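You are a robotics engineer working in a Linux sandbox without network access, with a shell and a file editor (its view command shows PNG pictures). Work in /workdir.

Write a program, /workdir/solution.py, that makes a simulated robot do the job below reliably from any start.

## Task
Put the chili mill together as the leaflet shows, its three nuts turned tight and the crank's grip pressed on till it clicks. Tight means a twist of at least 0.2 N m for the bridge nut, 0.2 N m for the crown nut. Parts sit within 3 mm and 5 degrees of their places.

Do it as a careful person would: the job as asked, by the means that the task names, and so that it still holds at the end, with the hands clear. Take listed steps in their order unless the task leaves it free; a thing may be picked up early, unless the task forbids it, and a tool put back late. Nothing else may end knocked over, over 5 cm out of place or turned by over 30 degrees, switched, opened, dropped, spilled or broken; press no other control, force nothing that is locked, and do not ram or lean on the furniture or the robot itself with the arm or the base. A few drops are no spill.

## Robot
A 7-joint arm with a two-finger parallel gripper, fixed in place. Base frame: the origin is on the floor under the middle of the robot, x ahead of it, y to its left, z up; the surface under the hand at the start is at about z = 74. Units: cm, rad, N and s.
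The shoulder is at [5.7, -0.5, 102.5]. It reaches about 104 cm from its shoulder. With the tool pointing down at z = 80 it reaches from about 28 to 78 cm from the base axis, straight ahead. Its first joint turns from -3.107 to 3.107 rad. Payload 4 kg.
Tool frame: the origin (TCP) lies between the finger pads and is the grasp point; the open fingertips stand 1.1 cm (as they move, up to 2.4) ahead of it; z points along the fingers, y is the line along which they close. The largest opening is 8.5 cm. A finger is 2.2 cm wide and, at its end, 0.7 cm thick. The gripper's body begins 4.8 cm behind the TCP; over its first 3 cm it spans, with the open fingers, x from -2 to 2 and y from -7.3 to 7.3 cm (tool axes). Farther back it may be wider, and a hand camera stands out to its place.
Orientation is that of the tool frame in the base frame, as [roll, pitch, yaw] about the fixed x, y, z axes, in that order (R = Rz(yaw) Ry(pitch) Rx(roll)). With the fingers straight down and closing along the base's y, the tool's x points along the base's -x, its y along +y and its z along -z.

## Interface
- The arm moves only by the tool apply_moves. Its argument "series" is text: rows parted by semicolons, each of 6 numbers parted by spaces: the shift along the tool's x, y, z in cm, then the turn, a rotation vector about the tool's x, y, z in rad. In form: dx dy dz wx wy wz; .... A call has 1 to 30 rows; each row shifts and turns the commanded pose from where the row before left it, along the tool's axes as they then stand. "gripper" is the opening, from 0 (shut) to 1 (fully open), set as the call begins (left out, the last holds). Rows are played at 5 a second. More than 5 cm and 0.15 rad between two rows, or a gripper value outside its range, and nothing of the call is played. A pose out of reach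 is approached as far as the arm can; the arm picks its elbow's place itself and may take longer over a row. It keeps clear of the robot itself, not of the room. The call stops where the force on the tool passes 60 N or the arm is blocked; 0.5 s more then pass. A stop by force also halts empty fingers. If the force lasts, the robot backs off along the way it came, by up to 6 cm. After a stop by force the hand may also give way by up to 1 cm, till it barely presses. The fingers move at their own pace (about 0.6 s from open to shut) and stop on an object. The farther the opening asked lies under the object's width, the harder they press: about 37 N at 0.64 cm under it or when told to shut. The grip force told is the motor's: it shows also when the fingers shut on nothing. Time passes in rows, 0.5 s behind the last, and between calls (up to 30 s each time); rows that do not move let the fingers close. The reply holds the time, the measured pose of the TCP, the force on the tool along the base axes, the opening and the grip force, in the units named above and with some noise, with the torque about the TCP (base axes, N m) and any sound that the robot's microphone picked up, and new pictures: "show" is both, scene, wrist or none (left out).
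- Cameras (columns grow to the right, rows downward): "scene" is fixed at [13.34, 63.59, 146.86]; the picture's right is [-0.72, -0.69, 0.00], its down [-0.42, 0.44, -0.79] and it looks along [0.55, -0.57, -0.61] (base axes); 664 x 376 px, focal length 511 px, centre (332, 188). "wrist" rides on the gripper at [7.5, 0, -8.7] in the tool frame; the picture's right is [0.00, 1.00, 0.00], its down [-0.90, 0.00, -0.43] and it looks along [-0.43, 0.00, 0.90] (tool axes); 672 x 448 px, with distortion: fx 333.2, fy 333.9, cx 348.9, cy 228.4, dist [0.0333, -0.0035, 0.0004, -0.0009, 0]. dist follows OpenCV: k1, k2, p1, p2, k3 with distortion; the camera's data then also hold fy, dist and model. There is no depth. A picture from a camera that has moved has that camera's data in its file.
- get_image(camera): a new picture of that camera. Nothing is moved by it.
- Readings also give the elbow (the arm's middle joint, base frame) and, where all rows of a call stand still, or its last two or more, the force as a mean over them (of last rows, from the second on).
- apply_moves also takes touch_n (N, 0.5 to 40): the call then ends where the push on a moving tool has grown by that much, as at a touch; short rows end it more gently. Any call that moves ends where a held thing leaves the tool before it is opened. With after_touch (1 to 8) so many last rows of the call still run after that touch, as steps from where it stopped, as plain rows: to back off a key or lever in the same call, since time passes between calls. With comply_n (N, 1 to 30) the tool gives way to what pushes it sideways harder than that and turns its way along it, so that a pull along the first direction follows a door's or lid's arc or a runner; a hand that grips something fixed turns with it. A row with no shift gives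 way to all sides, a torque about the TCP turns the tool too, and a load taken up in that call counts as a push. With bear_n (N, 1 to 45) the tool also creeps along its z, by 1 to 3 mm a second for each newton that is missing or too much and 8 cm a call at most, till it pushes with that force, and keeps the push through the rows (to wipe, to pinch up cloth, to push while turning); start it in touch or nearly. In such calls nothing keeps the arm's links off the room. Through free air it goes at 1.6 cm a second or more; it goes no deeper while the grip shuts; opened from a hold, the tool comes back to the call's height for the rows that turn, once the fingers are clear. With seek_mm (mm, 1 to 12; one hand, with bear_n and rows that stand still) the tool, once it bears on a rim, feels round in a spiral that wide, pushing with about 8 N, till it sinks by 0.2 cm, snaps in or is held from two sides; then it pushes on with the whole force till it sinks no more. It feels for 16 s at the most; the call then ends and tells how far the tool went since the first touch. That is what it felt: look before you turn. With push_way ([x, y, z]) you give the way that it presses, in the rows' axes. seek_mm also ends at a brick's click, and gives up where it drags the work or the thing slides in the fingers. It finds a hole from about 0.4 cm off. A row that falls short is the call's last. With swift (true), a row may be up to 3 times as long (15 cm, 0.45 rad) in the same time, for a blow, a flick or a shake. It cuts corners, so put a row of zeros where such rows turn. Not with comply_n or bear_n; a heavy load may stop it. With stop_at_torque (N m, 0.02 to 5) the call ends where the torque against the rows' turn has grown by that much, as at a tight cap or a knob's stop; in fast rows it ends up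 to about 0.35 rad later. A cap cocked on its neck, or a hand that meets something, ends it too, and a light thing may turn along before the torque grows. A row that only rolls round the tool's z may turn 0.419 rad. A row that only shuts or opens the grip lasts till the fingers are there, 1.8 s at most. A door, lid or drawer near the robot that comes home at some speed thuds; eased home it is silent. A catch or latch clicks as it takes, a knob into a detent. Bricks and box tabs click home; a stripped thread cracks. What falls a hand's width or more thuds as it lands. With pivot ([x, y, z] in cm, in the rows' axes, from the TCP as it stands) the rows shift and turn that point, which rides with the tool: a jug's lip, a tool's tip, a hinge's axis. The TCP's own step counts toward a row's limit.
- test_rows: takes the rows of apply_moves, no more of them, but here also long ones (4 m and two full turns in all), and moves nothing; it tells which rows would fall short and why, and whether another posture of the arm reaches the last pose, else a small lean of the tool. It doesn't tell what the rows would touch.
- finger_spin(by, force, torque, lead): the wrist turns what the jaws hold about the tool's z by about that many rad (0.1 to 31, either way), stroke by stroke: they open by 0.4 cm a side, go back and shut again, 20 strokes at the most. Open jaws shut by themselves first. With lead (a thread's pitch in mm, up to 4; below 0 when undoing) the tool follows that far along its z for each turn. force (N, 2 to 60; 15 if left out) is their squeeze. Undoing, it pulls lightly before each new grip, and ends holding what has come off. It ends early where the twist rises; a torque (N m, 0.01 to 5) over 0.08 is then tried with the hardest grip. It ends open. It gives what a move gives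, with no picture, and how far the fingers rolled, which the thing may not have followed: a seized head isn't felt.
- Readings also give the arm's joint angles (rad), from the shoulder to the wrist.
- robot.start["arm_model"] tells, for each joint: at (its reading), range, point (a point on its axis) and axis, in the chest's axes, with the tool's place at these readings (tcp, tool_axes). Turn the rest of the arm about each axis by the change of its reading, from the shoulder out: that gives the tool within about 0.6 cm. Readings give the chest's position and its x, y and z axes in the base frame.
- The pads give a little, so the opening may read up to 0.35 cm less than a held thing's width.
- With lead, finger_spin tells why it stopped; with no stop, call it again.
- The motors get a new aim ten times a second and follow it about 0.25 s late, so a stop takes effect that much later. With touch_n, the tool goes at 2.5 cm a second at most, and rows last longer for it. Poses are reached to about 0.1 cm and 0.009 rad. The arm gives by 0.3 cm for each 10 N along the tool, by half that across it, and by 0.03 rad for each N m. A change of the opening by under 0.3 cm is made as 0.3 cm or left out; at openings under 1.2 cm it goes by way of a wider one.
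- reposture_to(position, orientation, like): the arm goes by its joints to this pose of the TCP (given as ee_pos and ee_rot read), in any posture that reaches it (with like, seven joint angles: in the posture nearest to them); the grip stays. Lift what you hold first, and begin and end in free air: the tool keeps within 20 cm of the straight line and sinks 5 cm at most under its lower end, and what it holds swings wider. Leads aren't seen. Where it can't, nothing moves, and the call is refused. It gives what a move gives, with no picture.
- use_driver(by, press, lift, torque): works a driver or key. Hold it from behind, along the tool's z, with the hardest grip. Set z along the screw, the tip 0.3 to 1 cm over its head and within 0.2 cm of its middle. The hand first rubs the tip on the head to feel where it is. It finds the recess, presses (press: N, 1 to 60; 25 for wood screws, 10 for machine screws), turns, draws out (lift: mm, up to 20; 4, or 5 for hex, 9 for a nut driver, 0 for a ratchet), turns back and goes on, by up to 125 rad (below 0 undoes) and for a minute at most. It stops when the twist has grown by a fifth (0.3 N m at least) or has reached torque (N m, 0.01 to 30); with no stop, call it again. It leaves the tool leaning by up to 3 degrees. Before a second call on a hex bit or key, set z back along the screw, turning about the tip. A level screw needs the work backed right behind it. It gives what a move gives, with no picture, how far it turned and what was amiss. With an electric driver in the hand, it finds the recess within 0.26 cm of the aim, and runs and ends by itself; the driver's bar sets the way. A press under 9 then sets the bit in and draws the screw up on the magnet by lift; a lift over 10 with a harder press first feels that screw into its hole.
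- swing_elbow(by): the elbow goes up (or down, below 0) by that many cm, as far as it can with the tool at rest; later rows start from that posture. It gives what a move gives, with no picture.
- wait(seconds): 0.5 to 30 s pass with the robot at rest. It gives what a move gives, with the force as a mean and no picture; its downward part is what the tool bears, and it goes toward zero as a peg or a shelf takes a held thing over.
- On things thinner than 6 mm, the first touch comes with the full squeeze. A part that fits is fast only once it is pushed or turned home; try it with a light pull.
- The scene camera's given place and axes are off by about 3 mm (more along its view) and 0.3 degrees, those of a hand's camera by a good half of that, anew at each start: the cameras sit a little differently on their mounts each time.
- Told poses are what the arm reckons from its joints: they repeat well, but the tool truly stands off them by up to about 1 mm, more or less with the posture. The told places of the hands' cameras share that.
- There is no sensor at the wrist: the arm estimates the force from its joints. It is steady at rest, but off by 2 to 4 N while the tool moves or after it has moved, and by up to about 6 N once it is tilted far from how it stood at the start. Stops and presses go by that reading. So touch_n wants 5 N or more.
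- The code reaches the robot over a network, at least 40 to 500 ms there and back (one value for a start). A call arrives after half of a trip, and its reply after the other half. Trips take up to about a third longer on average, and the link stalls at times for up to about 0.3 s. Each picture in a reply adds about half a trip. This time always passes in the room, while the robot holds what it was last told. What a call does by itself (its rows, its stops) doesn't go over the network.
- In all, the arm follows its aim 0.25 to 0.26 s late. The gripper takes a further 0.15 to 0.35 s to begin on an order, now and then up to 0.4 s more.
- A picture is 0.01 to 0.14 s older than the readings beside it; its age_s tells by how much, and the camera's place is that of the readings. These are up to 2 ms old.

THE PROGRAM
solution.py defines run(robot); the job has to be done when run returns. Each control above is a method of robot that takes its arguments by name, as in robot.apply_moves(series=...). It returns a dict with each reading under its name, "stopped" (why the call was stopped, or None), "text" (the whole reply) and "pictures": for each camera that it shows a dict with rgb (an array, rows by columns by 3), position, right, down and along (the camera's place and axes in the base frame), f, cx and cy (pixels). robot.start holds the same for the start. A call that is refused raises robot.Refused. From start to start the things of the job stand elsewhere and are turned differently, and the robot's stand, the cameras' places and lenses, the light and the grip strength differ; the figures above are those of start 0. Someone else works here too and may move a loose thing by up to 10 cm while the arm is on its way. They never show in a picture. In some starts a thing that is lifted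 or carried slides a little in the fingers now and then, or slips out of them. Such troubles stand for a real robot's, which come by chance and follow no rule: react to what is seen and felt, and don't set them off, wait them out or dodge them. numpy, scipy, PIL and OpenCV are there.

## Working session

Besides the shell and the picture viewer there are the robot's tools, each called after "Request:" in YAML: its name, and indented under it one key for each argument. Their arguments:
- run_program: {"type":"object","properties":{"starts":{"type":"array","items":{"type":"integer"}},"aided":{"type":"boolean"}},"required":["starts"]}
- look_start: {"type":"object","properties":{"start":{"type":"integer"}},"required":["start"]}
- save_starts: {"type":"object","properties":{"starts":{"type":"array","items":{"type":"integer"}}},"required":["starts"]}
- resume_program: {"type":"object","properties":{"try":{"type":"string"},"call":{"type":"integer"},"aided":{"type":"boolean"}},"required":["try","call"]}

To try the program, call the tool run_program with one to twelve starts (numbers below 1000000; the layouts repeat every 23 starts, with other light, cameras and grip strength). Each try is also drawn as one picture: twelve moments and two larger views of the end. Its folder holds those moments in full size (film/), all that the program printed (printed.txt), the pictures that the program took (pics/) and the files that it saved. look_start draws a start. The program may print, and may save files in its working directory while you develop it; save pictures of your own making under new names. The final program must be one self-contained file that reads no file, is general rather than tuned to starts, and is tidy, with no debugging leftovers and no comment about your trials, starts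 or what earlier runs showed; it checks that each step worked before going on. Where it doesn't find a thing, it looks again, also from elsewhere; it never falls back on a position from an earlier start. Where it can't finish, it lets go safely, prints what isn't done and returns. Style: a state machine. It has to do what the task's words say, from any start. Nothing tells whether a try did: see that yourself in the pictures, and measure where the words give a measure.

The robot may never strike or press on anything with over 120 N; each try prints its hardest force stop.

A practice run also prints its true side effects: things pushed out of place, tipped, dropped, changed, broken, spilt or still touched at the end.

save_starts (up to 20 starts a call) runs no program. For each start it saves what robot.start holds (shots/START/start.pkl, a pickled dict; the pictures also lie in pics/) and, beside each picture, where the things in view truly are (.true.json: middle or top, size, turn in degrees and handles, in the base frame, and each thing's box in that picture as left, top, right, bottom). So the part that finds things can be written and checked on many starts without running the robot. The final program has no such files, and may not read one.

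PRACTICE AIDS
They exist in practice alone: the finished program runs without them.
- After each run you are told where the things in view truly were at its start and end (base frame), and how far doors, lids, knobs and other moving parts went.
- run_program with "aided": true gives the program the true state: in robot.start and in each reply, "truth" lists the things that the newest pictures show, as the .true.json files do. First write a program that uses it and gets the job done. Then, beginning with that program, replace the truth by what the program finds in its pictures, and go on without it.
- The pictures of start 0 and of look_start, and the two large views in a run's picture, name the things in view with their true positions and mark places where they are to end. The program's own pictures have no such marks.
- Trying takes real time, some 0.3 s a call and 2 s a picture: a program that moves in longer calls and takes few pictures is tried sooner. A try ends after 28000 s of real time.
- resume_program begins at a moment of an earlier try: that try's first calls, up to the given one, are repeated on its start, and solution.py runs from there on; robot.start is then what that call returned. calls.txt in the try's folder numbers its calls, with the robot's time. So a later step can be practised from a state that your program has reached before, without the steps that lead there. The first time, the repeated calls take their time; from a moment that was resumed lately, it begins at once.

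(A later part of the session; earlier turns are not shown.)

```bash
cd /workdir; cat src/h_sight.py src/j_eyes.py
```

```text
# ---------------------------------------------------------------- finding things

def find_board(views, table):
    """The board's pose, from the rectangle that best covers the board's pixels; None if there is none."""
    cell = 1.5
    ticks = np.arange(-120, 120.1, cell)
    grid = np.stack([*np.meshgrid(ticks, ticks), np.full((len(ticks),) * 2, table + BOARD_THICKNESS)], -1)
    evidence, seen = 0.0, 0.0
    for view in views:
        u, v = np.moveaxis(np.clip(view.project(grid), 0, view.size - 2).astype(int) // 2, -1, 0)
        shown = view.frames(grid) & (view.screened[v, u] == 0)
        evidence += shown * (view.chance(grid, ('board',)) - 0.6 * view.chance(grid, ('other',)))
        seen += shown
    evidence = evidence / np.maximum(seen, 1)
    around = grid[:47, :47] - grid[23, 23]
    best = (0.2, None)
    for yaw in np.radians(np.arange(0, 180, 3)):
        kernel = np.clip((BOARD.half - np.abs(around @ about_z(yaw)))[..., :2].min(-1) / cell + 0.5, 0, 1)
        scores = cv2.filter2D(evidence, -1, kernel / kernel.sum(), borderType=cv2.BORDER_CONSTANT)
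        if scores.max() > best[0]:
            middle = grid.reshape(-1, 3)[scores.argmax()] - UP * BOARD_THICKNESS
            best = (scores.max(), Pose(middle, about_z(yaw + np.pi * (about_z(yaw)[:, 1] @ middle < 0))))
    return best[1]


class Finder:
    """Tells from pictures where things lie in the room."""

    def __init__(self, room):
        self.room = room

    def spots(self, kind, views, taken):
        """The likeliest places of a thing's middle, best first, leaving out what the taken bodies explain."""
        shape, board = SHAPES[kind], self.room.bodies['board'].pose
        height = self.room.table + 0.6 + {'case': 4.0, 'leaflet': 13.0}.get(kind, shape.half[2])
        full = 2.0 * np.prod(np.sort(shape.half)[1:]) if kind != 'crank' else 8.0
        marks = [(view, patch) for view in views for patch in view.patches(labels_of(kind))
                 if not any(miss(view, patch, body.middle) < body.shape.reach * 0.8 for body in taken)]
        found = []
        for (view, patch), rise in itertools.product(marks, (0,) if kind in ('case', 'leaflet') else range(0, 18, 2)):
            spot = view.on_level(patch.ray, height + rise)
            near = (np.abs(board.local(spot)[:2]) < BOARD.half[:2] + (40 if kind == 'leaflet' else 28)).all()
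            if self.room.over_case(spot) if rise else near:
                support = {}
                for other, seen in marks:
                    if miss(other, seen, spot) < 0.5 * shape.reach + 0.9:
                        area = seen.area * (other.camera.local(spot)[2] / other.focal[0]) ** 2
                        support[other] = max(support.get(other, 0), min(area / full, 1))
                absent = sum(v.frames(spot, 30) and v not in support for v in views)
                found.append((sum(support.values()) - 0.15 * absent - 0.3 * (rise > 0), spot))
        spots = []
        for score, spot in sorted(found, key=lambda f: -f[0]):
            if score > 0.1 and all(norm(spot - other) > shape.reach + 0.6 for other in spots):
                spots.append(spot)
        return spots[:4]

    def outline_poses(self, kind, views, spot):
        """The few distinct poses that fit the thing's outlines best, with their costs."""
        shape, rotations = CASE_BLOCK if kind == 'case' else SHAPES[kind], attitudes(kind)
        tilts = np.arccos(np.clip(rotations[:, 2, 2], -1, 1))
        standing = {'case': (self.room.table + BOARD_THICKNESS + CASE_FEET, 0.1), 'leaflet': (self.room.table, 0.1)}
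        raised = spot[2] - shape.half[2] > self.room.table + 2.5 and self.room.over_case(spot)
        floor, play = standing.get(kind, (spot[2] - shape.half[2], 1.5) if raised else (self.room.table + 0.9, 0.6))
        for slack in (0.9, 0.0):
            planes = [touching_planes(v, patches, spot) for v in views if (patches := patches_at(v, kind, spot, slack))]
            if not planes:
                return []
            planes = np.vstack(sorted(planes, key=lambda p: p[0, 4] * (1 + 4 * p[:, 5].mean()))[:5])
            planes[:, 4] += 0.03 * max(0, shape.reach - 7)
            origins, costs = fit_outline(shape, rotations, np.r_[planes, [[0, 0, -1, -floor, play, 0]]], spot)
            costs = (costs + 0.7 * (tilts > 0.01) + 0.5 * (tilts > 0.7)) / (4 + (planes[:, 5] == 0).sum())
            spot = origins[costs.argmin()] + rotations[costs.argmin()] @ shape.middle
        poses, left = [], costs < costs.min() + 0.3
        while left.any() and len(poses) < 4:
            k = np.flatnonzero(left)[costs[left].argmin()]
            poses.append((Pose(origins[k], rotations[k]), costs[k]))
            alike = rotations[:, :, 2] @ rotations[k][:, 2] if kind in ROUND else (np.einsum('hij,ij->h', rotations, rotations[k]) - 1) / 2
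            left &= alike < np.cos(0.3)
        if kind in ROUND and all(pose.axis[2] < 0.9999 for pose, _ in poses):
            poses.append((Pose(origins[0], rotations[0]), costs[0]))
        return poses

    def level(self, kind, pose):
        """The pose made exactly level, or exactly lying, if it is nearly so on the table or the board; else None."""
        shape = SHAPES[kind]
        tilt = angle_between(pose.axis, UP)
        quarter = round(tilt / (np.pi / 2))
        if abs(tilt - quarter * np.pi / 2) * 2 * shape.reach > 1.0 or (quarter == 1 and kind not in ROUND):
            return None
        rotation = swing(pose.axis, (UP, unit(pose.axis * LEVEL), -UP)[quarter]) @ pose.R
        return Pose(pose(shape.middle) - rotation @ shape.middle, rotation)

    def refine(self, kind, pose, views, blockers, reaches=(6, 4, 2.5, 2)):
        shape = SHAPES[kind]
        if kind == 'leaflet':
            return pose, 0.5
        sway = 0.02 if kind == 'case' else 0.1
        pose, share = fit_edges([Body(shape, pose)], views, [0.3, 0.3, 0.2, sway, sway, 0.1], blockers, reaches)
        level = self.level(kind, pose)
        if level is not None:
            body = Body(shape, level)
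            drop = body.lowest - self.room.floor_at(body.middle) - CASE_FEET * (kind == 'case')
            rests = abs(drop) < 0.35
            flat = rests and kind != 'crank' and np.ptp(self.room.floor_at(level(shape.corners))) == 0
            level, agreed = fit_edges([Body(shape, level.shifted(-UP * drop * rests))], views,
                                      [0.1, 0.1, 0.01 if rests else 0.1, 0, 0, 0.05], blockers, (4, 2.5, 2))
            if agreed > share - (0.25 if flat else 0.06):
                return level, max(agreed, share) + 0.04
        return pose, share

    def estimate(self, name, views, spot):
        """The pose of the thing near that spot and how sure that is, from 0 to about 1; (None, 0) if it is not there."""
        kind, best = kind_of(name), (None, 0.0)
        blockers = [b for b in self.room.others(name, 'leaflet') if norm(b.middle - spot) < 25 or b.shape is BOARD]
        for pose, cost in self.outline_poses(kind, views, spot):
            middle = pose(SHAPES[kind].middle)
            near = [v for v in views if v.tool and v.frames(pose(SHAPES[kind].corners)).any()]
            near = sorted(near, key=lambda v: norm(v.eye - middle) + 30 * (not v.shows(middle[None])[0]))[:3]
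            pose, share = self.refine(kind, pose, near, blockers) if near else (pose, 0.3)
            shown, agreed = likeness(kind, pose, views, blockers)
            merit = share + 0.8 * agreed + 0.25 * telltale(kind, pose, views) - 0.5 * cost
            if agreed > 0.45 and shown > 0.3 and merit > best[1]:
                best = (pose, merit)
        return best

    def search(self, name, views, least=0.45):
        """Looks for the thing anywhere in the views and enters it in the room. Returns whether it was found."""
        kind = kind_of(name)
        twins = [body for other, body in self.room.bodies.items() if kind_of(other) == kind and other != name]
        best = (None, least)
        for spot in self.spots(kind, views, twins):
            pose, merit = self.estimate(name, views, spot)
            if merit > best[1] and all(norm(pose(twin.shape.middle) - twin.middle) > 1.2 for twin in twins):
                best = (pose, merit)
            if best[1] > 1.0:
                break
        if best[0] is not None:
            self.room.place(name, best[0])
        return best[0] is not None


# ---------------------------------------------------------------- looking

class Eyes:
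    """Takes the hand camera to where it sees what is asked, and keeps the room up to date."""

    def __init__(self, room):
        self.room, self.arm, self.finder = room, room.arm, Finder(room)
        self.calibrated = False

    def perch(self, bearing):
        return Pose(self.arm.shoulder * LEVEL + about_z(bearing)[:, 0] * 42 + UP * (self.room.table + 36),
                    about_z(bearing) @ HAND_DOWN)

    def seek_board(self):
        """Finds the board roughly, turning the arm from side to side if it is not in view."""
        views = [self.arm.look_from_above(), self.arm.look()]
        for bearing in (0.0, -0.9, 0.9, None):
            board = find_board(views, self.room.table)
            if board is not None:
                self.room.place('board', board)
                return
            if bearing is not None:
                self.arm.straighten(self.perch(bearing))
                views.append(self.arm.look())
        raise Trouble('the board is not in sight')

    def overlook(self, spots):
        """Pictures from high above some spots, given along the board's axes."""
        views = []
        for x, y in spots:
            target = self.room.bodies['board'].pose((x, y, 0))
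            pose = viewpoint(target, 38, self.arm.bearing(target), np.radians(88 if y > 0 else 80))
            try:
                self.room.travel(self.room.within_reach(pose), FULL_OPENING)
            except Trouble:
                continue
            views.append(self.arm.look())
        if not views:
            raise Trouble('the arm cannot get over the board')
        return views

    def calibrate(self, views):
        self.arm.correction = camera_correction(views)
        for view in views:
            view.camera = view.told @ self.arm.correction
        board = Body(BOARD, find_board(views, self.room.table) or self.room.bodies['board'].pose)
        pose = fit_edges([board], views, [1, 1, 0.02, 0, 0, 0.05], reaches=(12, 8, 4, 2))[0]
        self.room.place('board', pose)
        self.calibrated = True

    def survey(self, names):
        """Looks over the whole work place for the named things."""
        if not self.calibrated:
            self.seek_board()
            self.arm.straighten(self.perch(self.arm.bearing(self.room.bodies['board'].middle)))
        views = self.overlook([(-22, -14), (0, -14), (22, -14), (22, 6), (0, 6), (-22, 6)])
        if not self.calibrated:
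            self.calibrate(views)
        views.append(self.arm.look_from_above())
        for name in self.room.loose:
            if name in self.room.bodies and any(self.has_left(name, view) for view in views[:-1]):
                del self.room.bodies[name]
        missing = [name for name in names if not self.finder.search(name, views) and name not in self.room.bodies]
        if missing:
            views += self.overlook([(-36, 12), (-38, -10), (-12, -27), (12, -27), (38, -10), (36, 12), (10, 14), (-10, 14)])
            for name in missing:
                self.finder.search(name, views)

    def vantage(self, name, body, distance, taken, wish=None):
        """Moves to where the camera sees the body well, from another side than in the views taken."""
        corners = body.pose(body.shape.corners[::len(body.shape.corners) // 12 + 1] * 0.8 + 0.2 * body.shape.middle)
        blockers = [b for b in self.room.others(name, 'board') if norm(b.middle - body.middle) < b.shape.reach + distance]
        options = []
        for azimuth, elevation, further in itertools.product(np.radians(np.arange(0, 360, 20)), (0.8, 1.0, 1.2), (0, 6)):
            pose = viewpoint(body.middle, distance + further, azimuth, elevation, row=0.08)
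            eye = pose(CAMERA_MOUNT.t)
            sight = unit(eye - body.middle)
            cost = (self.arm.strain(pose) + 0.15 * further + 0.5 * angle_between(pose.axis, -UP) + 0.4 * elevation
                    + 0.3 * abs(self.arm.lean_and_yaw(pose)[1] - self.arm.lean_and_yaw(self.arm.pose)[1])
                    + sum(4 * max(0, 0.9 - angle_between(sight, view.eye - body.middle)) for view in taken)
                    + (wish(sight) if wish else 0))
            if np.isfinite(cost):
                hidden = np.any([b.hides(corners, eye) for b in blockers] + [np.zeros(len(corners))], axis=0)
                options.append((cost + 5 * hidden.mean(), pose))
        for _, pose in sorted(options, key=lambda option: option[0])[:40]:
            if self.room.hand_gap(pose, FULL_OPENING) > 1.8:
                path = self.room.route(self.arm.pose, pose, FULL_OPENING)
                if path:
                    self.arm.go(*path, rest=1, opening=FULL_OPENING)
                    return self.arm.look()
        raise Trouble(f'there is no place to see the {name} from')

    def inspect(self, name):
        """Measures a loose thing from close by."""
        views = []
        for _ in range(5):
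            body = self.room.bodies[name]
            lying = kind_of(name) in ROUND and abs(body.pose.axis[2]) < 0.7 and len(views) != 1
            views.append(self.vantage(name, body, 14.5 + 0.9 * body.shape.reach, views,
                                      (lambda sight: 3 - 4 * abs(sight @ body.pose.axis)) if lying else None))
            if self.has_left(name, views[-1]):
                views = views[-1:]
                if not (self.finder.search(name, views, 0.8) or self.finder.search(name, [self.arm.look_from_above()])):
                    raise Trouble(f'the {name} is not where it was')
                continue
            pose, merit = self.finder.estimate(name, views, body.middle)
            if pose is not None:
                self.room.place(name, pose)
                if len(views) > 1 and merit > 1.2 - 0.15 * (len(views) - 1):
                    self.notice_changes(views[-1], name)
                    return
        raise Trouble(f'the {name} could not be made out')

    def has_left(self, name, view):
        """Whether the view shows the place of a thing, but not the thing."""
        shown, agreed = likeness(kind_of(name), self.room.bodies[name].pose, [view], self.room.others(name))
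        return shown > 0.35 and agreed < 0.3

    def notice_changes(self, view, *skip):
        """Enters loose things that the view shows at new places. Returns whether there were any."""
        changed = False
        for name in self.room.loose:
            if name in skip or name not in self.room.bodies:
                continue
            kind, body = kind_of(name), self.room.bodies[name]
            known = [b for other, b in self.room.bodies.items() if kind_of(other) == kind]
            strays = [p for p in view.patches(labels_of(kind))
                      if p.area > 150 and all(miss(view, p, b.middle) > 0.6 * b.shape.reach + 0.8 for b in known)]
            shown, agreed = likeness(kind, body.pose, [view], self.room.others(name))
            if strays and (agreed < 0.3 or shown < 0.1) and (kind != 'nut' or shown > 0.35):
                changed |= self.finder.search(name, [view], 1.1)
        return changed

    def confirm(self, name):
        """With a last picture just before the grasp: the part's pose, or None if things have been moved."""
        view, body = self.arm.look(), self.room.bodies[name]
        blockers = self.room.others(name, 'leaflet')
        if self.notice_changes(view, name):
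            return None
        shown, agreed = likeness(kind_of(name), body.pose, [view], blockers)
        if shown < 0.2:
            return body.pose
        pose, share = fit_edges([body], [view], [0.3, 0.3, 0.01, 0, 0, 0.02], blockers, (10, 6, 3, 2))
        return pose if share > 0.2 and likeness(kind_of(name), pose, [view], blockers)[1] > 0.4 else None

    def in_hand(self, load, view, before=None):
        """How a part sits in the fingers, as a body in the tool frame, and the share of edges that bear that out.

        before is that share at the last look, if there was one since the grasp.
        """
        def fit(start, play, reaches):
            pose, share = fit_edges([Body(load.shape, view.tool @ start)], [view], play, (), reaches, view.tool.R)
            return Body(load.shape, view.tool.inverse() @ pose), share

        firm, share = fit(load.pose, [0.15, 0.03, 0.01, 0.003, 0.003, 0.003], (5, 3, 2))
        if share > 0.25 if before is None else share > before - 0.15 and norm(firm.middle - load.middle) < 0.1:
            return firm, share
        pads = Pose(UP * (tip_reach(self.arm.opening) - 0.7))
        starts = [pads @ Pose((x, 0, z), turn([0, pitch, 0])) @ pads.inverse() @ load.pose
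                  for x, z, pitch in ((0, 0, 0), (0, 0.4, 0), (0, 0.9, 0), (0.5, 0, 0), (0, 0, 0.2), (0, 0, -0.2))]
        slid = max((fit(start, [0.3, 0.03, 0.3, 0.01, 0.15, 0.01], (8, 5, 3, 2, 2)) for start in starts), key=lambda f: f[1])
        return slid if slid[1] > share + 0.05 else (firm, share)

    def mill_again(self, view, load=None):
        """Corrects the place of the case, and of the parts on it, by one more picture. Returns whether it is there."""
        names = ['case'] + [name for name in self.room.mounted if name in ('hopper', 'bridge')]
        blockers = self.room.others('leaflet', 'board', *names) + ([Body(load.shape, view.tool @ load.pose)] if load else [])
        pose, share = fit_edges([self.room.bodies[name] for name in names], [view], [0.15, 0.15, 0.005, 0, 0, 0.01],
                                blockers, (8, 5, 3, 2))
        if share > 0.17:
            self.room.place_mill(pose)
        return share > 0.17

    def locate_mill(self):
        """Measures the case from two sides; the parts on it go along."""
        before, views = self.room.bodies['case'], []
        while self.room.mounted and len(views) < 2:
            views.append(self.vantage('case', before, 14.5 + 0.9 * before.shape.reach, views))
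            if not self.mill_again(views[-1]) or norm(self.room.bodies['case'].middle - before.middle) > 0.3:
                break
        else:
            if views:
                return
        before = self.room.bodies['case'].pose
        try:
            self.inspect('case')
        finally:
            pose = self.room.bodies['case'].pose
            self.room.place('case', before)
            self.room.place_mill(pose)

    def crank_angle(self, view):
        """Measures how the crank stands on the spindle: its angle past the leaflet's, counter-clockwise."""
        self.mill_again(view)
        home, blockers = self.room.seat_of('crank').poses[0], self.room.others('crank', 'leaflet', 'board')

        def edges_at(pose):
            return [(view, *seen_edges(view, Body(SHAPES['crank'], pose), blockers))]

        fits = [pull_to_edges(edges_at, home @ Pose(R=about_z(angle)), [0.03, 0.03, 0.05, 0.01, 0.02, 0.1], (6, 3, 2), home.R)
                for angle in np.radians([0, -3, 3, -6, 6, -10, 10, -15, 15, -22, 22])]
        pose = max(fits, key=lambda f: f[1] + likeness('crank', f[0], [view], blockers)[1])[0]
        self.room.place('crank', pose)
        return wrap(pose.yaw - home.yaw)

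    def off_seat(self, name, view):
        """Measures a part that has been put in its seat: how far it stands out, in cm; None if it is not seen there."""
        seat, blockers = self.room.seat_of(name), self.room.others(name, 'leaflet', 'board')
        body = self.room.bodies[name]
        home = min(seat.poses, key=lambda pose: norm(pose.step_from(body.pose)[3:]))
        play = [0.06 + 0.3 * abs(w) for w in seat.way] + [0.02, 0.02, 0.02]
        fits = []
        for before in (0, 0.4, 0.9, 1.5, 2.3):
            pose, share = fit_edges([Body(body.shape, home.shifted(-seat.way * before))], [view], play, blockers, (5, 3, 2))
            fits.append((share + 0.5 * likeness(kind_of(name), pose, [view], blockers)[1] + 0.05 * (before == 0), pose))
        merit, pose = max(fits, key=lambda f: f[0])
        if merit < 0.3:
            return None
        self.room.place(name, pose)
        return float((home.t - pose.t) @ seat.way)
```

```bash
cd /workdir; cat ctx.sh lg.sh devwrap.py; grep -n "STATE\|== " runs/016_start67/log.txt | head -5
```

```text
#!/bin/sh
# ctx.sh RUN K [BEFORE] [AFTER] [WIDTH]: log round the K-th trouble
n=$(grep -n '!! TROUBLE' /workdir/runs/$1/log.txt | sed -n "${2}p" | cut -d: -f1)
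a=$((n-${3:-20})); [ $a -lt 1 ] && a=1
sed -n "${a},$((n+${4:-3}))p" /workdir/runs/$1/log.txt | sed 's/  */ /g; s/push_way=[^]]*]//; s/; the commanded pose is now the measured one//' | cut -c1-${5:-190}
#!/bin/sh
# lg.sh RUN FROM-PATTERN [N]: the log from the first line that matches on
sed -n "/$2/,\$p" /workdir/runs/$1/log.txt | grep -v "picture [0-9]" | head -${3:-60} | sed 's/  */ /g' | cut -c1-${4:-200}


# ================= DEV ONLY
import pickle as _pk, time as _tm, traceback as _tb
_LOG=open('log.txt','w'); _SHOTS=[]; _J={}
def log(*a):
    print(*a,file=_LOG,flush=True)
np.set_printoptions(precision=2,suppress=True,linewidth=200)
_TN={'till':'spice till','cone':'cone burr','ring':'ring burr','sleeve':'spacer sleeve','hopper':'mill hopper','bridge':'mill bridge','nut':'bridge nut','washer':'thrust washer','collar':'setting collar','crank':'mill crank','crown':'crown nut','grip':'crank grip','case':'mill case'}
def _terr(name,pose):
    tr=_J.get('truth') or []; sh=SHAPES[kind_of(name)]; c=pose(sh.middle)
    ts=[t for t in tr if t['name']==_TN.get(kind_of(name))]
    if not ts: return ''
    t=min(ts,key=lambda t:norm(np.array(t['centre'])-c))
    return f"err {c-np.array(t['centre'])} tilt {np.degrees(angle_between(pose.axis,UP)):.0f}/{t['tilt']}"
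_call=Arm.call
def _call2(self,control,**a):
    if control=='apply_moves': d=f"{a['series'].count(';')+1} rows "+' '.join(f'{k}={np.round(v,2)}' for k,v in a.items() if k!='series')
    else: d=control+' '+' '.join(f'{k}={np.round(v,2)}' for k,v in a.items())
    _J['n']=_J.get('n',0)+1
    try: r=_call(self,control,**a)
    except Trouble as e: log('   REFUSED',d,e); raise
    known=('time_s','ee_pos','ee_rot','ft_force','torque:','width','finger_force','joint angles','elbow','chest','joints allow','mean force')
    extra=' | '.join(l for l in r['text'].splitlines() if not l.startswith(known)).replace('the force on the tool changed by as much as was asked','TOUCH').replace('; the commanded pose is now the measured one','').split('; the commanded pose now')[0]
    log(f"   #{_J['n']} t{r['time_s']:.0f} {d} -> {self.pose.t} F{np.array(r['ft_force']).round(1)} w{self.opening:.2f} {extra}")
    return r
Arm.call=_call2
class _Rob:
    def __init__(s,r): s._r=r
    def __getattr__(s,k): return getattr(s._r,k)
    def get_image(s,**a):
        rep=s._r.get_image(**a); _J['n']=_J.get('n',0)+1; _J['truth']=rep.get('truth'); j=_J['job']; p=dict(rep['pictures'][a['camera']]); p['rgb']=cv2.imencode('.png',p['rgb'])[1]
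        pk=lambda q:(q.t,q.R)
        _SHOTS.append(dict(pic=p,tag=_J.get('state'),name=j.name,opening=j.arm.opening if a['camera']=='wrist' else None,truth=rep.get('truth'),q=j.arm.reply['joint angles'],corr=pk(j.arm.correction),
            bodies={k:pk(b.pose) for k,b in j.room.bodies.items()},load=pk(j.load.pose) if j.load else None,mounted=list(j.room.mounted),n=_J['n']))
        log(f"   #{_J['n']} picture {len(_SHOTS)-1} {a['camera']}"); return rep
def _trace(cls,name,fmt):
    f=getattr(cls,name,None)
    if f is None: return
    def g(self,*a,**k):
        t=_tm.process_time(); r=f(self,*a,**k); log(f'  {name}:',fmt(self,a,r),f'({_tm.process_time()-t:.1f}s)'); return r
    setattr(cls,name,g)
_trace(Finder,'estimate',lambda s,a,r:f"{a[0]} {len(a[1])} views "+(f"merit {r[1]:.2f} at {r[0](SHAPES[kind_of(a[0])].middle)} axis {r[0].axis} {_terr(a[0],r[0])}" if r[0] else 'none'))
_trace(Eyes,'confirm',lambda s,a,r:f"{r.t-s.room.bodies[a[0]].pose.t} {_terr(a[0],r)}" if r else 'GONE')
_trace(Eyes,'in_hand',lambda s,a,r:f"moved {r[0].middle-a[0].middle} turned {np.degrees(turn_vector(r[0].pose.R@a[0].pose.R.T))[1]:.1f} share {r[1]:.2f} {_terr(_J['job'].name,a[1].tool@r[0].pose)}" if r and r[0] else 'LOST')
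_trace(Eyes,'mill_again',lambda s,a,r:f"share {r} case {s.room.bodies['case'].pose.t} {np.degrees(s.room.bodies['case'].pose.yaw):.2f}")
_trace(Planner,'transfer',lambda s,a,r:f"{a[0]} pitch {np.degrees(r[0].grasp.pitch):.0f} cost {r[0].grasp.cost:.1f}+{r[0].cost:.1f} open {r[0].opening:.1f}" if r else a[0]+' NONE')
_trace(Eyes,'off_seat',lambda s,a,r:f"{a[0]} {r if r is None else round(r,2)} {_terr(a[0],s.room.bodies[a[0]].pose)}")
_trace(Eyes,'crank_angle',lambda s,a,r:f"{np.degrees(r):.1f} true {[t['yaw'] for t in _J.get('truth') or [] if t['name'] in('mill crank','mill case')]}")
def _state(name):
    f=getattr(Job,name)
    def g(self,*a):
        _J['state']=name; log(f'== {name} {self.name}'+(f' left {self.left_to_go():.2f}' if self.load and self.put else ''))
        try: return f(self,*a)
        except Trouble as e: log('!! TROUBLE',e); raise
    g.__name__=name; setattr(Job,name,g)
for _n in [n for n,f in vars(Job).items() if callable(f) and f.__code__.co_argcount==1 and not n.startswith('_') and n not in('run','left_to_go','holds_it','check_hold','nut_tool','feed','feel_in','empty_hand')]: _state(_n)
_choose=Job.choose
def _choose2(self):
    _J.setdefault('saved',{})[_J.get('n',0)]=dict(bodies={k:(b.pose.t,b.pose.R) for k,b in self.room.bodies.items()},mounted=list(self.room.mounted),corr=(self.arm.correction.t,self.arm.correction.R))
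    _pk.dump(_J['saved'],open('saved.pkl','wb')); log('SAVED',_J.get('n',0)); return _choose(self)
Job.choose=_choose2
RESUME=None; QUICK=False
def print(*a,**k):
    import builtins; builtins.print(*a,**(k or dict(file=_LOG,flush=True)))
def run(robot):
    j=_J['job']=Job(_Rob(robot))
    if RESUME:
        n,st=_pk.loads(base64.b64decode(RESUME)); _J['n']=n; j.room.bodies={k:Body(SHAPES[kind_of(k)],Pose(*p)) for k,p in st['bodies'].items()}; j.room.mounted=st['mounted']; j.arm.correction=Pose(*st['corr']); j.eyes.calibrated=True
        first=j.survey
        def once(): del j.survey; return j.choose
        j.survey=once
    if QUICK:
        spin=Job.spin
        def quick(self,torque):
            if self.name=='crown': return spin(self,torque)
            self.arm.call('finger_spin',by=5,force=15,torque=torque,lead=THREAD_PITCH)
        Job.spin=quick; off=Eyes.off_seat; Eyes.off_seat=lambda s,n,v: (lambda r: r if r is None or 'nut' not in n else r-0.6)(off(s,n,v))
    try: j.run()
    except Exception: log(_tb.format_exc()); print('CRASH')
    finally: _pk.dump(_SHOTS,open('shots.pkl','wb')); log('cpu',_tm.process_time())
1:== survey None
33:== locate_case None
41:== choose None
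42:== plan_mounting till
51:== take till
```

```bash
cd /workdir; cat runs/016_start67/printed.txt | head -40; cat src/d_camera.py | sed -n 1,177p
```

```text
# ---------------------------------------------------------------- pictures

WIDTHS = (12, 16, 28, 28, 36, 36, 36, 36, 36, 36, 36, 28, 16, 20, len(LABELS))


@functools.lru_cache(None)
def network():
    """The weights and biases of the small U-Net that labels pixels."""
    data = zlib.decompress(base64.b85decode(''.join(WEIGHTS.split())))
    layers, at = [], 0
    for taps, inputs, outputs in zip([9] * 13 + [1], WIDTHS, WIDTHS[1:]):
        scale, bias = np.frombuffer(data, '<f4', 2 * outputs, at).reshape(2, outputs)
        steps = np.frombuffer(data, np.int8, taps * inputs * outputs, at + 8 * outputs)
        layers.append((steps.reshape(taps, inputs, outputs) * scale, bias))
        at += 8 * outputs + steps.size
    return layers


def label_pixels(rgb):
    """For each pixel, at half size, the chance of each label."""
    layers = iter(network())

    def convolve(x):
        weights, bias = next(layers)
        padded = np.pad(x, ((1, 1), (1, 1), (0, 0)))
        taps = (padded[k // 3:k // 3 + x.shape[0], k % 3:k % 3 + x.shape[1]] @ weights[k] for k in range(9))
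        return np.maximum(sum(taps, bias), 0)

    def blocks(x):
        return x.reshape(x.shape[0] // 2, 2, x.shape[1] // 2, 2, -1).swapaxes(1, 2)

    rows, columns = rgb.shape[:2]
    x = np.log((rgb + 12.0) / (rgb.mean() + 12)) @ (4 * np.eye(3) - 0.85)
    x = blocks(np.pad(x.astype(np.float32), ((0, -rows % 32), (0, -columns % 32), (0, 0))))
    levels = [convolve(x.reshape(*x.shape[:2], 12))]
    for _ in range(4):
        levels.append(convolve(convolve(blocks(levels[-1]).mean((2, 3)))))
    x = levels.pop()
    while levels:
        x = convolve(x.repeat(2, 0).repeat(2, 1) + levels.pop())
    weights, bias = next(layers)
    scores = x[:rows // 2, :columns // 2] @ weights[0] + bias
    scores = np.exp(np.maximum(scores - scores.max(-1, keepdims=True), -12))
    return (scores * (255.4 / scores.sum(-1, keepdims=True))).astype(np.uint8)


def label_numbers(names):
    return [LABELS.index(name) for name in names]


class Patch:
    """A connected stretch of a picture: the rays of its outline, and where something may cut that outline."""

    def __init__(self, view, outline, area, cut):
        self.area, self.cut = area, cut
        self.rays = view.rays(outline)
        self.pixel = (outline.min(0) + outline.max(0)) / 2
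        self.ray = view.rays(self.pixel)[0]


class View:
    """A picture with its camera. A wrist picture also knows where the hand and its fingers were."""

    def __init__(self, picture, opening=None, correction=None):
        self.rgb = np.ascontiguousarray(picture['rgb'], np.uint8)
        self.size = np.array(self.rgb.shape[1::-1])
        self.focal = np.array([picture['f'], picture.get('fy', picture['f'])], float)
        self.centre = np.array([picture['cx'], picture['cy']], float)
        self.lens = np.array(picture.get('dist', np.zeros(5)), float)
        axes = np.c_[picture['right'], picture['down'], picture['along']]
        self.told = Pose(picture['position'], Rotation.from_matrix(axes).as_matrix())
        self.camera = self.told @ (correction or Pose())
        self.opening = opening
        self.tool = None if opening is None else self.told @ CAMERA_MOUNT.inverse()
        self._patches = {}

    @property
    def eye(self):
        return self.camera.t

    def tones(self):
        return cv2.GaussianBlur(np.log(self.rgb.astype(np.float32) + 25), (0, 0), 0.7)

    def chances(self):
        return label_pixels(self.rgb)

    def screened(self):
        """At half size, the pixels at the frame's border or near the fingers."""
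        mask = np.pad(np.zeros(self.size[::-1] // 2 - 2, np.uint8), 1, constant_values=1)
        for shape in fingers(self.opening) if self.tool else ():
            for solid in shape.solids:
                corners = (self.project(self.tool(solid.corners)) / 2).astype(np.int32)
                cv2.fillConvexPoly(mask, cv2.convexHull(corners), 1)
        return mask

    def project(self, points):
        p = self.camera.local(points)
        depth = np.maximum(p[..., 2], 0.5)
        x, y = np.clip(p[..., 0] / depth, -2, 2), np.clip(p[..., 1] / depth, -2, 2)
        k1, k2, p1, p2 = self.lens[:4]
        r2 = x * x + y * y
        gain = 1 + k1 * r2 + k2 * r2 * r2
        return np.stack([x * gain + 2 * p1 * x * y + p2 * (r2 + 2 * x * x),
                         y * gain + 2 * p2 * x * y + p1 * (r2 + 2 * y * y)], -1) * self.focal + self.centre

    def rays(self, pixels):
        matrix = np.array([[self.focal[0], 0, self.centre[0]], [0, self.focal[1], self.centre[1]], [0, 0, 1]])
        flat = cv2.undistortPoints(np.asarray(pixels, float).reshape(-1, 1, 2), matrix, self.lens)[:, 0]
        return unit(np.c_[flat, np.ones(len(flat))] @ self.camera.R.T)

    def on_level(self, ray, height):
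        return self.eye + ray * (height - self.eye[2]) / min(ray[2], -0.05)

    def frames(self, points, margin=5):
        pixels = self.project(points)
        ahead = self.camera.local(points)[..., 2] > 3
        return ahead & (pixels > margin).all(-1) & (pixels < self.size - 1 - margin).all(-1)

    def shows(self, points, blockers=()):
        """Which points are in the frame and behind neither the fingers nor one of the blockers."""
        shown = self.frames(points)
        own = [Body(shape, self.tool) for shape in fingers(self.opening)] if self.tool else []
        for body in own + list(blockers):
            if shown.any():
                shown[shown] = ~body.hides(points[shown], self.eye)
        return shown

    def chance(self, points, labels):
        """The chance that each point's pixel shows one of the labels."""
        rows, columns = self.chances.shape[:2]
        u, v = np.moveaxis((self.project(points) / 2 + 0.25).astype(int), -1, 0)
        return self.chances[np.clip(v, 0, rows - 1), np.clip(u, 0, columns - 1)][..., label_numbers(labels)].sum(-1) / 255

    def patches(self, labels):
        """The patches that show any of the labels."""
        if labels not in self._patches:
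            own, bore = self.chances[..., label_numbers(labels)].sum(-1, dtype=np.uint8), self.chances[..., -1]
            harmless = self.chances[..., label_numbers(('other', 'board', 'bore'))].sum(-1, dtype=np.uint8)
            foreign = cv2.erode((own + harmless < 110).astype(np.uint8), np.ones((2, 2)))
            cut = cv2.dilate(foreign | self.screened, np.ones((5, 5)))
            mask = cv2.resize(own + bore * (cv2.dilate(own, np.ones((5, 5))) > 128), None, fx=2, fy=2) > 127
            outlines = cv2.findContours(mask.astype(np.uint8), cv2.RETR_EXTERNAL, cv2.CHAIN_APPROX_NONE)[0]
            self._patches[labels] = [Patch(self, o[:, 0], cv2.contourArea(o), cut[o[:, 0, 1] // 2, o[:, 0, 0] // 2] > 0)
                                     for o in outlines if cv2.contourArea(o) > 20]
        return self._patches[labels]

    def nearest_edges(self, pixels, normals, reach):
        """Searches along each normal: the offset of the best edge in pixels and how far to trust it."""
        steps = np.arange(-reach - 1, reach + 1.01, 0.5)
        line = pixels[:, None] + normals[:, None] * steps[:, None]
        sideways = 1.2 * normals[:, None, ::-1] * (1, -1)
        profile = sum(cv2.remap(self.tones, (line + k * sideways).astype(np.float32), None, cv2.INTER_LINEAR,
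                                borderMode=cv2.BORDER_REPLICATE) for k in (-1, 0, 1)) / 3
        slope = np.linalg.norm(profile[:, 2:] - profile[:, :-2], axis=2)
        before, at, after, steps = slope[:, :-2], slope[:, 1:-1], slope[:, 2:], steps[2:-2]
        merit = np.where((at >= before) & (at > after), at * np.exp(-0.5 * (steps / (0.6 * reach)) ** 2), 0)
        best = np.arange(len(merit)), merit.argmax(1)
        bend = np.minimum(before[best] - 2 * at[best] + after[best], -1e-6)
        trust = np.clip((at[best] - 0.035) / 0.12, 0, 1) * (merit[best] > 0)
        return steps[best[1]] + np.clip(0.25 * (before[best] - after[best]) / bend, -0.5, 0.5), trust


def viewpoint(target, distance, azimuth, elevation, roll=0.0, row=0.0):
    """The tool pose whose camera sees the target from that side.

    With roll 0 the fingers lie on the upper side of the line of sight; row lifts the target in the picture (rad).
    """
    level = np.array([np.cos(azimuth), np.sin(azimuth), 0])
    along = -level * np.cos(elevation) - UP * np.sin(elevation)
    right = np.cross(level, UP)
    axes = np.c_[right, np.cross(along, right), along] @ about_z(roll) @ turn([-row, 0, 0])
    return Pose(target - along * distance, axes) @ CAMERA_MOUNT.inverse()
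```

```bash
cd /workdir; ./lg.sh 016_start67 "== plan_mounting crank" 75 210
```

```text
== plan_mounting crank
 #256 t581 10 rows gripper=1.0 -> [ 67.42 -12.66 85.94] F[ 1.4 0.4 -1.8] w8.53 
 estimate: crank 1 views none (0.2s)
 #258 t588 27 rows gripper=1.0 -> [ 67.29 -15.4 85.39] F[ 2.8 -2.7 -1.7] w8.53 
 estimate: crank 2 views merit 1.41 at [ 67.96 -12.34 76.67] axis [-0.12 -0.03 0.99] err [-0.04 -0.04 0.07] tilt 7/7 (0.2s)
 transfer: crank pitch 0 cost 0.5+1.8 open 2.4 (3.9s)
== take crank
 #260 t598 20 rows gripper=0.28 -> [ 67.29 -13.04 81.65] F[ 2.3 -1.7 -1.2] w2.30 
 confirm: [-0.03 0.02 0. ] err [-0.07 0.02 0.07] tilt 7/7 (0.1s)
 #262 t600 8 rows touch_n=10 -> [ 67.72 -12.54 78.16] F[ 1.9 -0.8 -0.8] w2.30 
 #263 t602 2 rows -> [ 67.73 -12.56 78.22] F[ 2. -0.9 -0.9] w2.30 
 #264 t603 3 rows gripper=0.07 -> [ 67.71 -12.57 78.25] F[ 1.7 -1.2 -0.8] w1.44 
 in_hand: moved [-0.04 -0.03 -0. ] turned -0.0 share 0.33 err [-0.07 -0.11 0.06] tilt 10/7 (0.0s)
== lift crank left -14.52
 #266 t605 4 rows -> [ 67.67 -12.59 81.26] F[ 1. -0.2 -2.5] w1.44 
== carry crank left -11.52
!! TROUBLE there is no free way for the hand
carry: there is no free way for the hand
== recover crank left -12.52
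 #267 t607 3 rows -> [ 67.68 -12.6 81.23] F[ 1. -0.2 -2.5] w1.44 
== set_aside crank left -12.55
== lift crank left -12.55
 #268 t608 4 rows -> [ 67.67 -12.6 84.27] F[ 1.4 -1.2 -1.7] w1.44 
== carry crank left -9.51
 #269 t614 25 rows -> [68.51 20.72 81.26] F[ 0.5 -1.8 -2.4] w1.44 
== align crank left 2.66
 in_hand: moved [-0. -0.01 -0. ] turned -0.0 share 0.40 err [-0.01 -0.09 0.01] tilt 0/8 (0.0s)
== insert crank left 2.63
 #271 t616 4 rows -> [68.32 20.77 79.15] F[ 0.8 -2. -1.9] w1.44 
 #272 t617 2 rows -> [68.47 20.71 79.23] F[ 0.7 -1.9 -2.8] w1.44 
 #273 t618 2 rows -> [68.34 20.77 79.23] F[ 1.6 -2.2 -3.1] w1.44 
 #274 t619 1 rows touch_n=6.0 -> [68.37 20.66 79.06] F[ 1.2 -1.5 -2.8] w1.44 
 #275 t621 8 rows touch_n=6.0 -> [68.47 20.72 78.59] F[ 1.8 -3.6 1.8] w1.40 
== release crank left -0.02
 #276 t623 3 rows gripper=0.25 -> [68.46 20.73 78.58] F[ 1.7 -1.6 -1.4] w2.12 
 #277 t625 5 rows -> [68.39 20.82 82.36] F[ 0.8 -1.6 -1.7] w2.12 
SAVED 277
== choose crank
== plan_mounting crank
 #278 t627 3 rows gripper=1.0 -> [68.28 20.21 86.14] F[ 2.5 -1.9 -1.3] w8.53 
 estimate: crank 1 views merit 1.35 at [68.41 20.55 76.46] axis [-0.04 -0.1 0.99] err [ 0.01 -0.05 -0.14] tilt 6/7 (0.2s)
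 #280 t632 22 rows gripper=1.0 -> [68.96 19.36 85.63] F[ 1.2 -1.9 -0.8] w8.53 
 estimate: crank 2 views merit 1.31 at [68.45 20.57 76.68] axis [ 0.01 -0.12 0.99] err [ 0.05 -0.03 0.08] tilt 7/7 (0.3s)
 transfer: crank pitch 8 cost 0.1+0.0 open 3.4 (0.0s)
== take crank
 #282 t635 7 rows gripper=0.4 -> [68.62 22.01 81.57] F[ 2.1 -1.6 -0.9] w3.35 
 confirm: [-0.04 -0.03 -0. ] err [ 0.01 -0.05 0.08] tilt 7/7 (0.1s)
 #284 t638 8 rows touch_n=10 -> [68.45 21.93 78.06] F[ 3.2 -0.9 -1.1] w3.35 
 #285 t639 3 rows gripper=0.07 -> [68.47 21.93 78.11] F[ 2.9 -1. -0.3] w1.40 
 in_hand: moved [0.01 0.01 0. ] turned -0.0 share 0.46 err [-0.01 -0.1 0.09] tilt 7/7 (0.0s)
== lift crank left 0.20
 #287 t641 4 rows -> [68.53 21.88 81.16] F[ 1.4 -0.9 -2.4] w1.40 
== carry crank left 3.25
 #288 t644 13 rows -> [71.07 -2.66 99.09] F[ 1.8 -2. -2.2] w1.40 
== align crank left 5.13
 in_hand: moved [-0. -0. 0.] turned 0.0 share 0.48 err [-0.01 -0.08 0.07] tilt 0/1 (0.0s)
 mill_again: share True case [69.8 -0.81 75.2 ] -90.64 (0.2s)
== insert crank left 5.14
 #290 t646 3 rows -> [71.39 -2.69 97.17] F[ 1.6 -2.6 -2.2] w1.40 
 #291 t648 2 rows -> [71.31 -2.59 97.16] F[ 1.3 -2.4 -1.9] w1.40 
 #292 t648 2 rows -> [71.34 -2.69 97.16] F[ 1.7 -1.9 -2.5] w1.40 
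 #293 t652 15 rows touch_n=6.0 -> [71.42 -2.72 96.36] F[ 2. -0.4 -2.8] w1.40 stopped in row 15: TOUCH
 #294 t655 10 rows bear_n=8 push_way=[-0.14 -0. 0.99] seek_mm=4 -> [71.23 -2.73 95.03] F[ 1.7 -1.2 -1.2] w1.40 the tool went since the first touch: [-0.18, 0.03, -1.18] | stopped in row 10: it sank and bears ag
 #295 t656 2 rows touch_n=6.0 -> [71.21 -2.74 95.03] F[ 2. -1.4 -1.2] w1.40 stopped in row 2: TOUCH
 #296 t663 10 rows bear_n=8 push_way=[-0.13 -0. 0.99] seek_mm=4 -> [71.14 -2.75 95.01] F[ 1.1 -0.6 -1.8] w1.40 the tool went since the first touch: [-0.06, 0.0, -0.02] | stopped in row 10: it sank and bears aga
== release crank left 1.03
 #297 t664 3 rows gripper=0.25 -> [71.15 -2.74 95.01] F[ 1.3 -0.5 -1.8] w2.12 
 #298 t666 5 rows -> [71.18 -2.7 99.04] F[ 2.1 -0.1 -2.1] w2.12 
== verify crank
 #299 t668 4 rows gripper=1.0 -> [ 72.07 -3.72 102.36] F[ 1.1 0.1 -1.3] w8.50 
 mill_again: share True case [69.79 -0.84 75.2 ] -90.42 (0.2s)
 off_seat: crank 1.56 err [ 0.01 -0.04 0.54] tilt 0/8 (0.2s)
 #301 t674 22 rows gripper=1.0 -> [ 71.97 -2.38 103.93] F[ 1.4 -1.7 -1.1] w8.53 
 mill_again: share True case [69.77 -0.78 75.2 ] -90.40 (0.2s)
 off_seat: crank 1.6 err [0.02 0.08 0.55] tilt 1/8 (0.2s)
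```

```bash
cd /workdir; for r in runs/016_*; do echo $r; awk '/== insert crank/{f=1} f&&/#[0-9]+ t/{print} /== release crank|== align crank/{f=0}' $r/log.txt | sed 's/  */ /g; s/push_way=[^]]*]//' | cut -c1-170 | head -9; grep "transfer: crank" $r/log.txt | head -2; done
```

```text
runs/016_start49
 #271 t577 3 rows -> [65.55 9.54 80.28] F[-0.9 0.1 0.2] w0.80 
 #272 t578 2 rows -> [65.55 9.54 80.24] F[-0.9 0.2 0.3] w0.80 
 #273 t579 2 rows -> [65.52 9.65 80.16] F[-0.9 -0.5 0.3] w0.80 
 #274 t581 9 rows touch_n=6.0 -> [65.52 9.51 79.53] F[ 1.2 -1.7 2.9] w0.80 
 #290 t610 3 rows -> [64.57 -6.67 97.11] F[-0.4 0.3 -1.1] w1.40 
 #291 t613 15 rows touch_n=6.0 -> [64.55 -6.72 96.33] F[-1.4 0.3 0.4] w1.40 stopped in row 11: TOUCH
 #292 t617 10 rows bear_n=8  seek_mm=4 -> [64.53 -6.67 93.85] F[-0.5 -0.3 0.8] w1.40 the tool went since the first touch: [-0.01, 0.03, -1.46] | stopped in row 10: it san
  transfer: crank NONE (1.8s)
  transfer: crank NONE (0.4s)
runs/016_start50
 #277 t610 3 rows -> [62.71 -6.09 97.05] F[-1.5 1.2 0.3] w1.40 
 #278 t611 2 rows -> [62.58 -5.98 97.04] F[-1.7 0. -1.5] w1.40 
 #279 t612 2 rows -> [62.69 -6. 97.06] F[-1. -0.4 -1. ] w1.40 
 #280 t616 15 rows touch_n=6.0 -> [62.69 -6.02 95.68] F[-1.7 0.8 0.1] w1.40 
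 #281 t617 4 rows touch_n=6.0 -> [62.69 -6. 94.44] F[-1.3 0.8 0.3] w1.40 
 #282 t619 9 rows touch_n=6.0 -> [62.64 -6.01 93.79] F[-1. -0.3 5.3] w1.40 
  transfer: crank pitch 0 cost 0.0+0.1 open 3.4 (1.5s)
runs/016_start51
 #341 t708 3 rows -> [62.99 17.15 97.23] F[-0.5 1.6 -0.7] w1.39 
 #342 t709 2 rows -> [63.09 17.19 97.1 ] F[-0.2 1.7 -0.8] w1.39 
 #343 t710 2 rows -> [63.07 17.19 97.18] F[-0.3 1.7 -1. ] w1.39 
 #344 t714 15 rows touch_n=6.0 -> [63.07 17.19 95.84] F[-0.5 1.2 -1.7] w1.39 
 #345 t715 4 rows touch_n=6.0 -> [63.02 17.19 94.43] F[-1.2 1.4 -1.2] w1.39 
 #346 t717 8 rows touch_n=6.0 -> [63.02 17.18 93.8 ] F[-0.7 0.4 1.2] w1.39 
  transfer: crank pitch 0 cost 0.0+0.0 open 3.4 (1.6s)
runs/016_start53
 #410 t986 4 rows -> [66.38 -2.63 98.01] F[-0.3 -2. -0.4] w1.40 
 #411 t987 2 rows -> [66.38 -2.64 98.03] F[-0.3 -2. -0.4] w1.40 
 #412 t989 2 rows -> [66.37 -2.78 97.94] F[-1.6 -1.9 -1.5] w1.40 
 #413 t992 14 rows touch_n=6.0 -> [66.38 -2.63 96.53] F[-0.4 -1.3 0.5] w1.40 
 #414 t994 4 rows touch_n=6.0 -> [66.37 -2.72 95.25] F[-0.3 -1.2 -0.3] w1.40 
 #415 t997 8 rows touch_n=6.0 -> [66.38 -2.7 94.6 ] F[ 0.1 -1.7 3.2] w1.40 
  transfer: crank pitch 0 cost 0.3+0.4 open 3.4 (1.7s)
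  transfer: crank pitch 0 cost 0.3+0.0 open 3.4 (0.2s)
runs/016_start54
runs/016_start57
 #279 t688 3 rows -> [ 71.36 -11.74 96.75] F[ 2.9 0.1 -1. ] w1.40 
 #280 t689 2 rows -> [ 71.46 -11.7 96.84] F[ 2.3 -0.6 -0.7] w1.40 
 #281 t693 15 rows touch_n=6.0 -> [ 71.42 -11.75 95.39] F[ 0.2 0.6 -1.6] w1.40 
 #282 t695 4 rows touch_n=6.0 -> [ 71.4 -11.68 94.19] F[ 1.3 0.4 -0.6] w1.40 stopped in row 4: TOUCH
 #283 t704 10 rows bear_n=8  seek_mm=4 -> [ 71.4 -11.65 93.16] F[ 2.2 2.4 -0.1] w1.40 the tool went since the first touch: [0.0, 0.02, -0.08] | stopped in row 10: it sank
  transfer: crank pitch 32 cost 0.9+0.9 open 3.4 (2.0s)
runs/016_start58
 #299 t667 3 rows -> [ 66.6 -17.9 97.46] F[ 0.5 4.2 -0.2] w1.39 
 #300 t668 2 rows -> [ 66.53 -17.82 97.51] F[ 0.3 2.2 -0.7] w1.39 
 #301 t669 2 rows -> [ 66.65 -17.89 97.46] F[-0.2 2.1 -0.2] w1.39 
 #302 t672 14 rows touch_n=6.0 -> [ 66.6 -17.9 96.99] F[0.5 2. 0.9] w1.39 stopped in row 11: TOUCH
 #303 t678 10 rows bear_n=8  seek_mm=4 -> [ 66.51 -17.79 94.15] F[-0.2 2.8 2.5] w1.39 the tool went since the first touch: [-0.1, 0.1, -2.84] | stopped in row 10: it sank
  transfer: crank pitch 0 cost 0.1+0.5 open 3.4 (1.6s)
runs/016_start59
 #353 t683 4 rows -> [66.54 -7.96 97.78] F[ 0.2 0.6 -0.7] w1.40 
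 #354 t684 2 rows -> [66.53 -7.96 97.73] F[-0.1 0.1 -0.3] w1.40 
 #355 t685 2 rows -> [66.63 -7.96 97.68] F[-1. 0. 0.1] w1.40 
 #356 t688 14 rows touch_n=6.0 -> [66.6 -7.96 97.12] F[-0.5 0.3 0.5] w1.40 stopped in row 12: TOUCH
 #357 t691 10 rows bear_n=8  seek_mm=4 -> [66.56 -7.99 96.01] F[ 0.8 -0.8 1.9] w1.40 the tool went since the first touch: [-0.01, -0.02, -1.08] | stopped in row 10: it sa
 #358 t692 3 rows touch_n=6.0 -> [66.56 -7.98 96. ] F[1.5 0. 1.8] w1.40 stopped in row 3: TOUCH
 #359 t700 10 rows bear_n=8  seek_mm=4 -> [66.38 -7.95 95.87] F[0.3 1.2 0.2] w1.40 the tool went since the first touch: [-0.17, 0.03, -0.14] | stopped in row 10: it sank 
  transfer: crank pitch 0 cost 0.3+0.0 open 3.4 (1.5s)
  transfer: crank pitch 0 cost 0.3+0.0 open 3.4 (0.1s)
runs/016_start60
 #503 t1209 4 rows -> [66.71 4.61 97.89] F[-0.4 -1.2 -0.6] w1.40 
 #504 t1210 2 rows -> [66.72 4.62 97.75] F[-0.6 -0.8 -0.4] w1.40 
 #505 t1212 2 rows -> [66.74 4.61 97.82] F[-0.1 -0.9 -0.7] w1.40 
 #506 t1216 15 rows touch_n=6.0 -> [66.8 4.65 96.47] F[0.2 1.2 0.6] w1.40 
 #507 t1217 4 rows touch_n=6.0 -> [66.78 4.73 95.22] F[3.1 2.6 1. ] w1.40 
 #508 t1220 10 rows touch_n=6.0 -> [66.75 4.72 94.4 ] F[4.3 1.9 3.1] w1.40 
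  transfer: crank pitch 0 cost 0.3+0.0 open 3.4 (1.9s)
runs/016_start61
 #364 t830 3 rows -> [62.89 -9.87 97.64] F[-1.8 0.1 -2.2] w1.40 
 #365 t831 2 rows -> [62.95 -9.95 97.52] F[-2.3 -1. -3.3] w1.40 
 #366 t832 2 rows -> [62.85 -9.9 97.63] F[-1.2 -1.3 -4.7] w1.40 
 #367 t836 15 rows touch_n=6.0 -> [62.86 -9.87 96.11] F[-0.9 0.4 -4.5] w1.40 
 #368 t838 4 rows touch_n=6.0 -> [62.9 -9.85 95.6 ] F[-0.5 -1. -2.3] w1.40 stopped in row 4: TOUCH
 #369 t841 10 rows bear_n=8  seek_mm=4 -> [62.88 -9.83 94.16] F[-1.7 -0.5 1.3] w1.40 the tool went since the first touch: [-0.03, 0.0, -1.43] | stopped in row 10: it sank
  transfer: crank pitch 8 cost 0.3+0.0 open 3.4 (1.7s)
runs/016_start62
 #274 t632 4 rows -> [ 71.32 -12.58 97.05] F[-0.9 1. -0.3] w1.40 
 #275 t633 2 rows -> [ 71.4 -12.74 97.08] F[-1. 0.1 -0.8] w1.40 
 #276 t634 2 rows -> [ 71.38 -12.6 97.16] F[-1.3 0.5 -0.7] w1.40 
 #277 t638 15 rows touch_n=6.0 -> [ 71.31 -12.66 95.53] F[-2.1 3.4 2.8] w1.40 
 #278 t639 3 rows touch_n=6.0 -> [ 71.34 -12.66 95.27] F[-4.4 4.8 0.9] w1.40 stopped in row 3: TOUCH
 #279 t651 10 rows bear_n=8  seek_mm=4 -> [ 71.21 -12.64 93.69] F[-2.4 0.6 0.5] w1.40 the tool went since the first touch: [-0.12, 0.0, -0.07] | stopped in row 10: it san
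  transfer: crank pitch 8 cost 0.1+0.4 open 3.4 (1.6s)
runs/016_start67
 #271 t616 4 rows -> [68.32 20.77 79.15] F[ 0.8 -2. -1.9] w1.44 
 #272 t617 2 rows -> [68.47 20.71 79.23] F[ 0.7 -1.9 -2.8] w1.44 
 #273 t618 2 rows -> [68.34 20.77 79.23] F[ 1.6 -2.2 -3.1] w1.44 
 #274 t619 1 rows touch_n=6.0 -> [68.37 20.66 79.06] F[ 1.2 -1.5 -2.8] w1.44 
 #275 t621 8 rows touch_n=6.0 -> [68.47 20.72 78.59] F[ 1.8 -3.6 1.8] w1.40 
 #290 t646 3 rows -> [71.39 -2.69 97.17] F[ 1.6 -2.6 -2.2] w1.40 
 #291 t648 2 rows -> [71.31 -2.59 97.16] F[ 1.3 -2.4 -1.9] w1.40 
 #292 t648 2 rows -> [71.34 -2.69 97.16] F[ 1.7 -1.9 -2.5] w1.40 
 #293 t652 15 rows touch_n=6.0 -> [71.42 -2.72 96.36] F[ 2. -0.4 -2.8] w1.40 stopped in row 15: TOUCH
  transfer: crank pitch 0 cost 0.5+1.8 open 2.4 (3.9s)
  transfer: crank pitch 8 cost 0.1+0.0 open 3.4 (0.0s)
```

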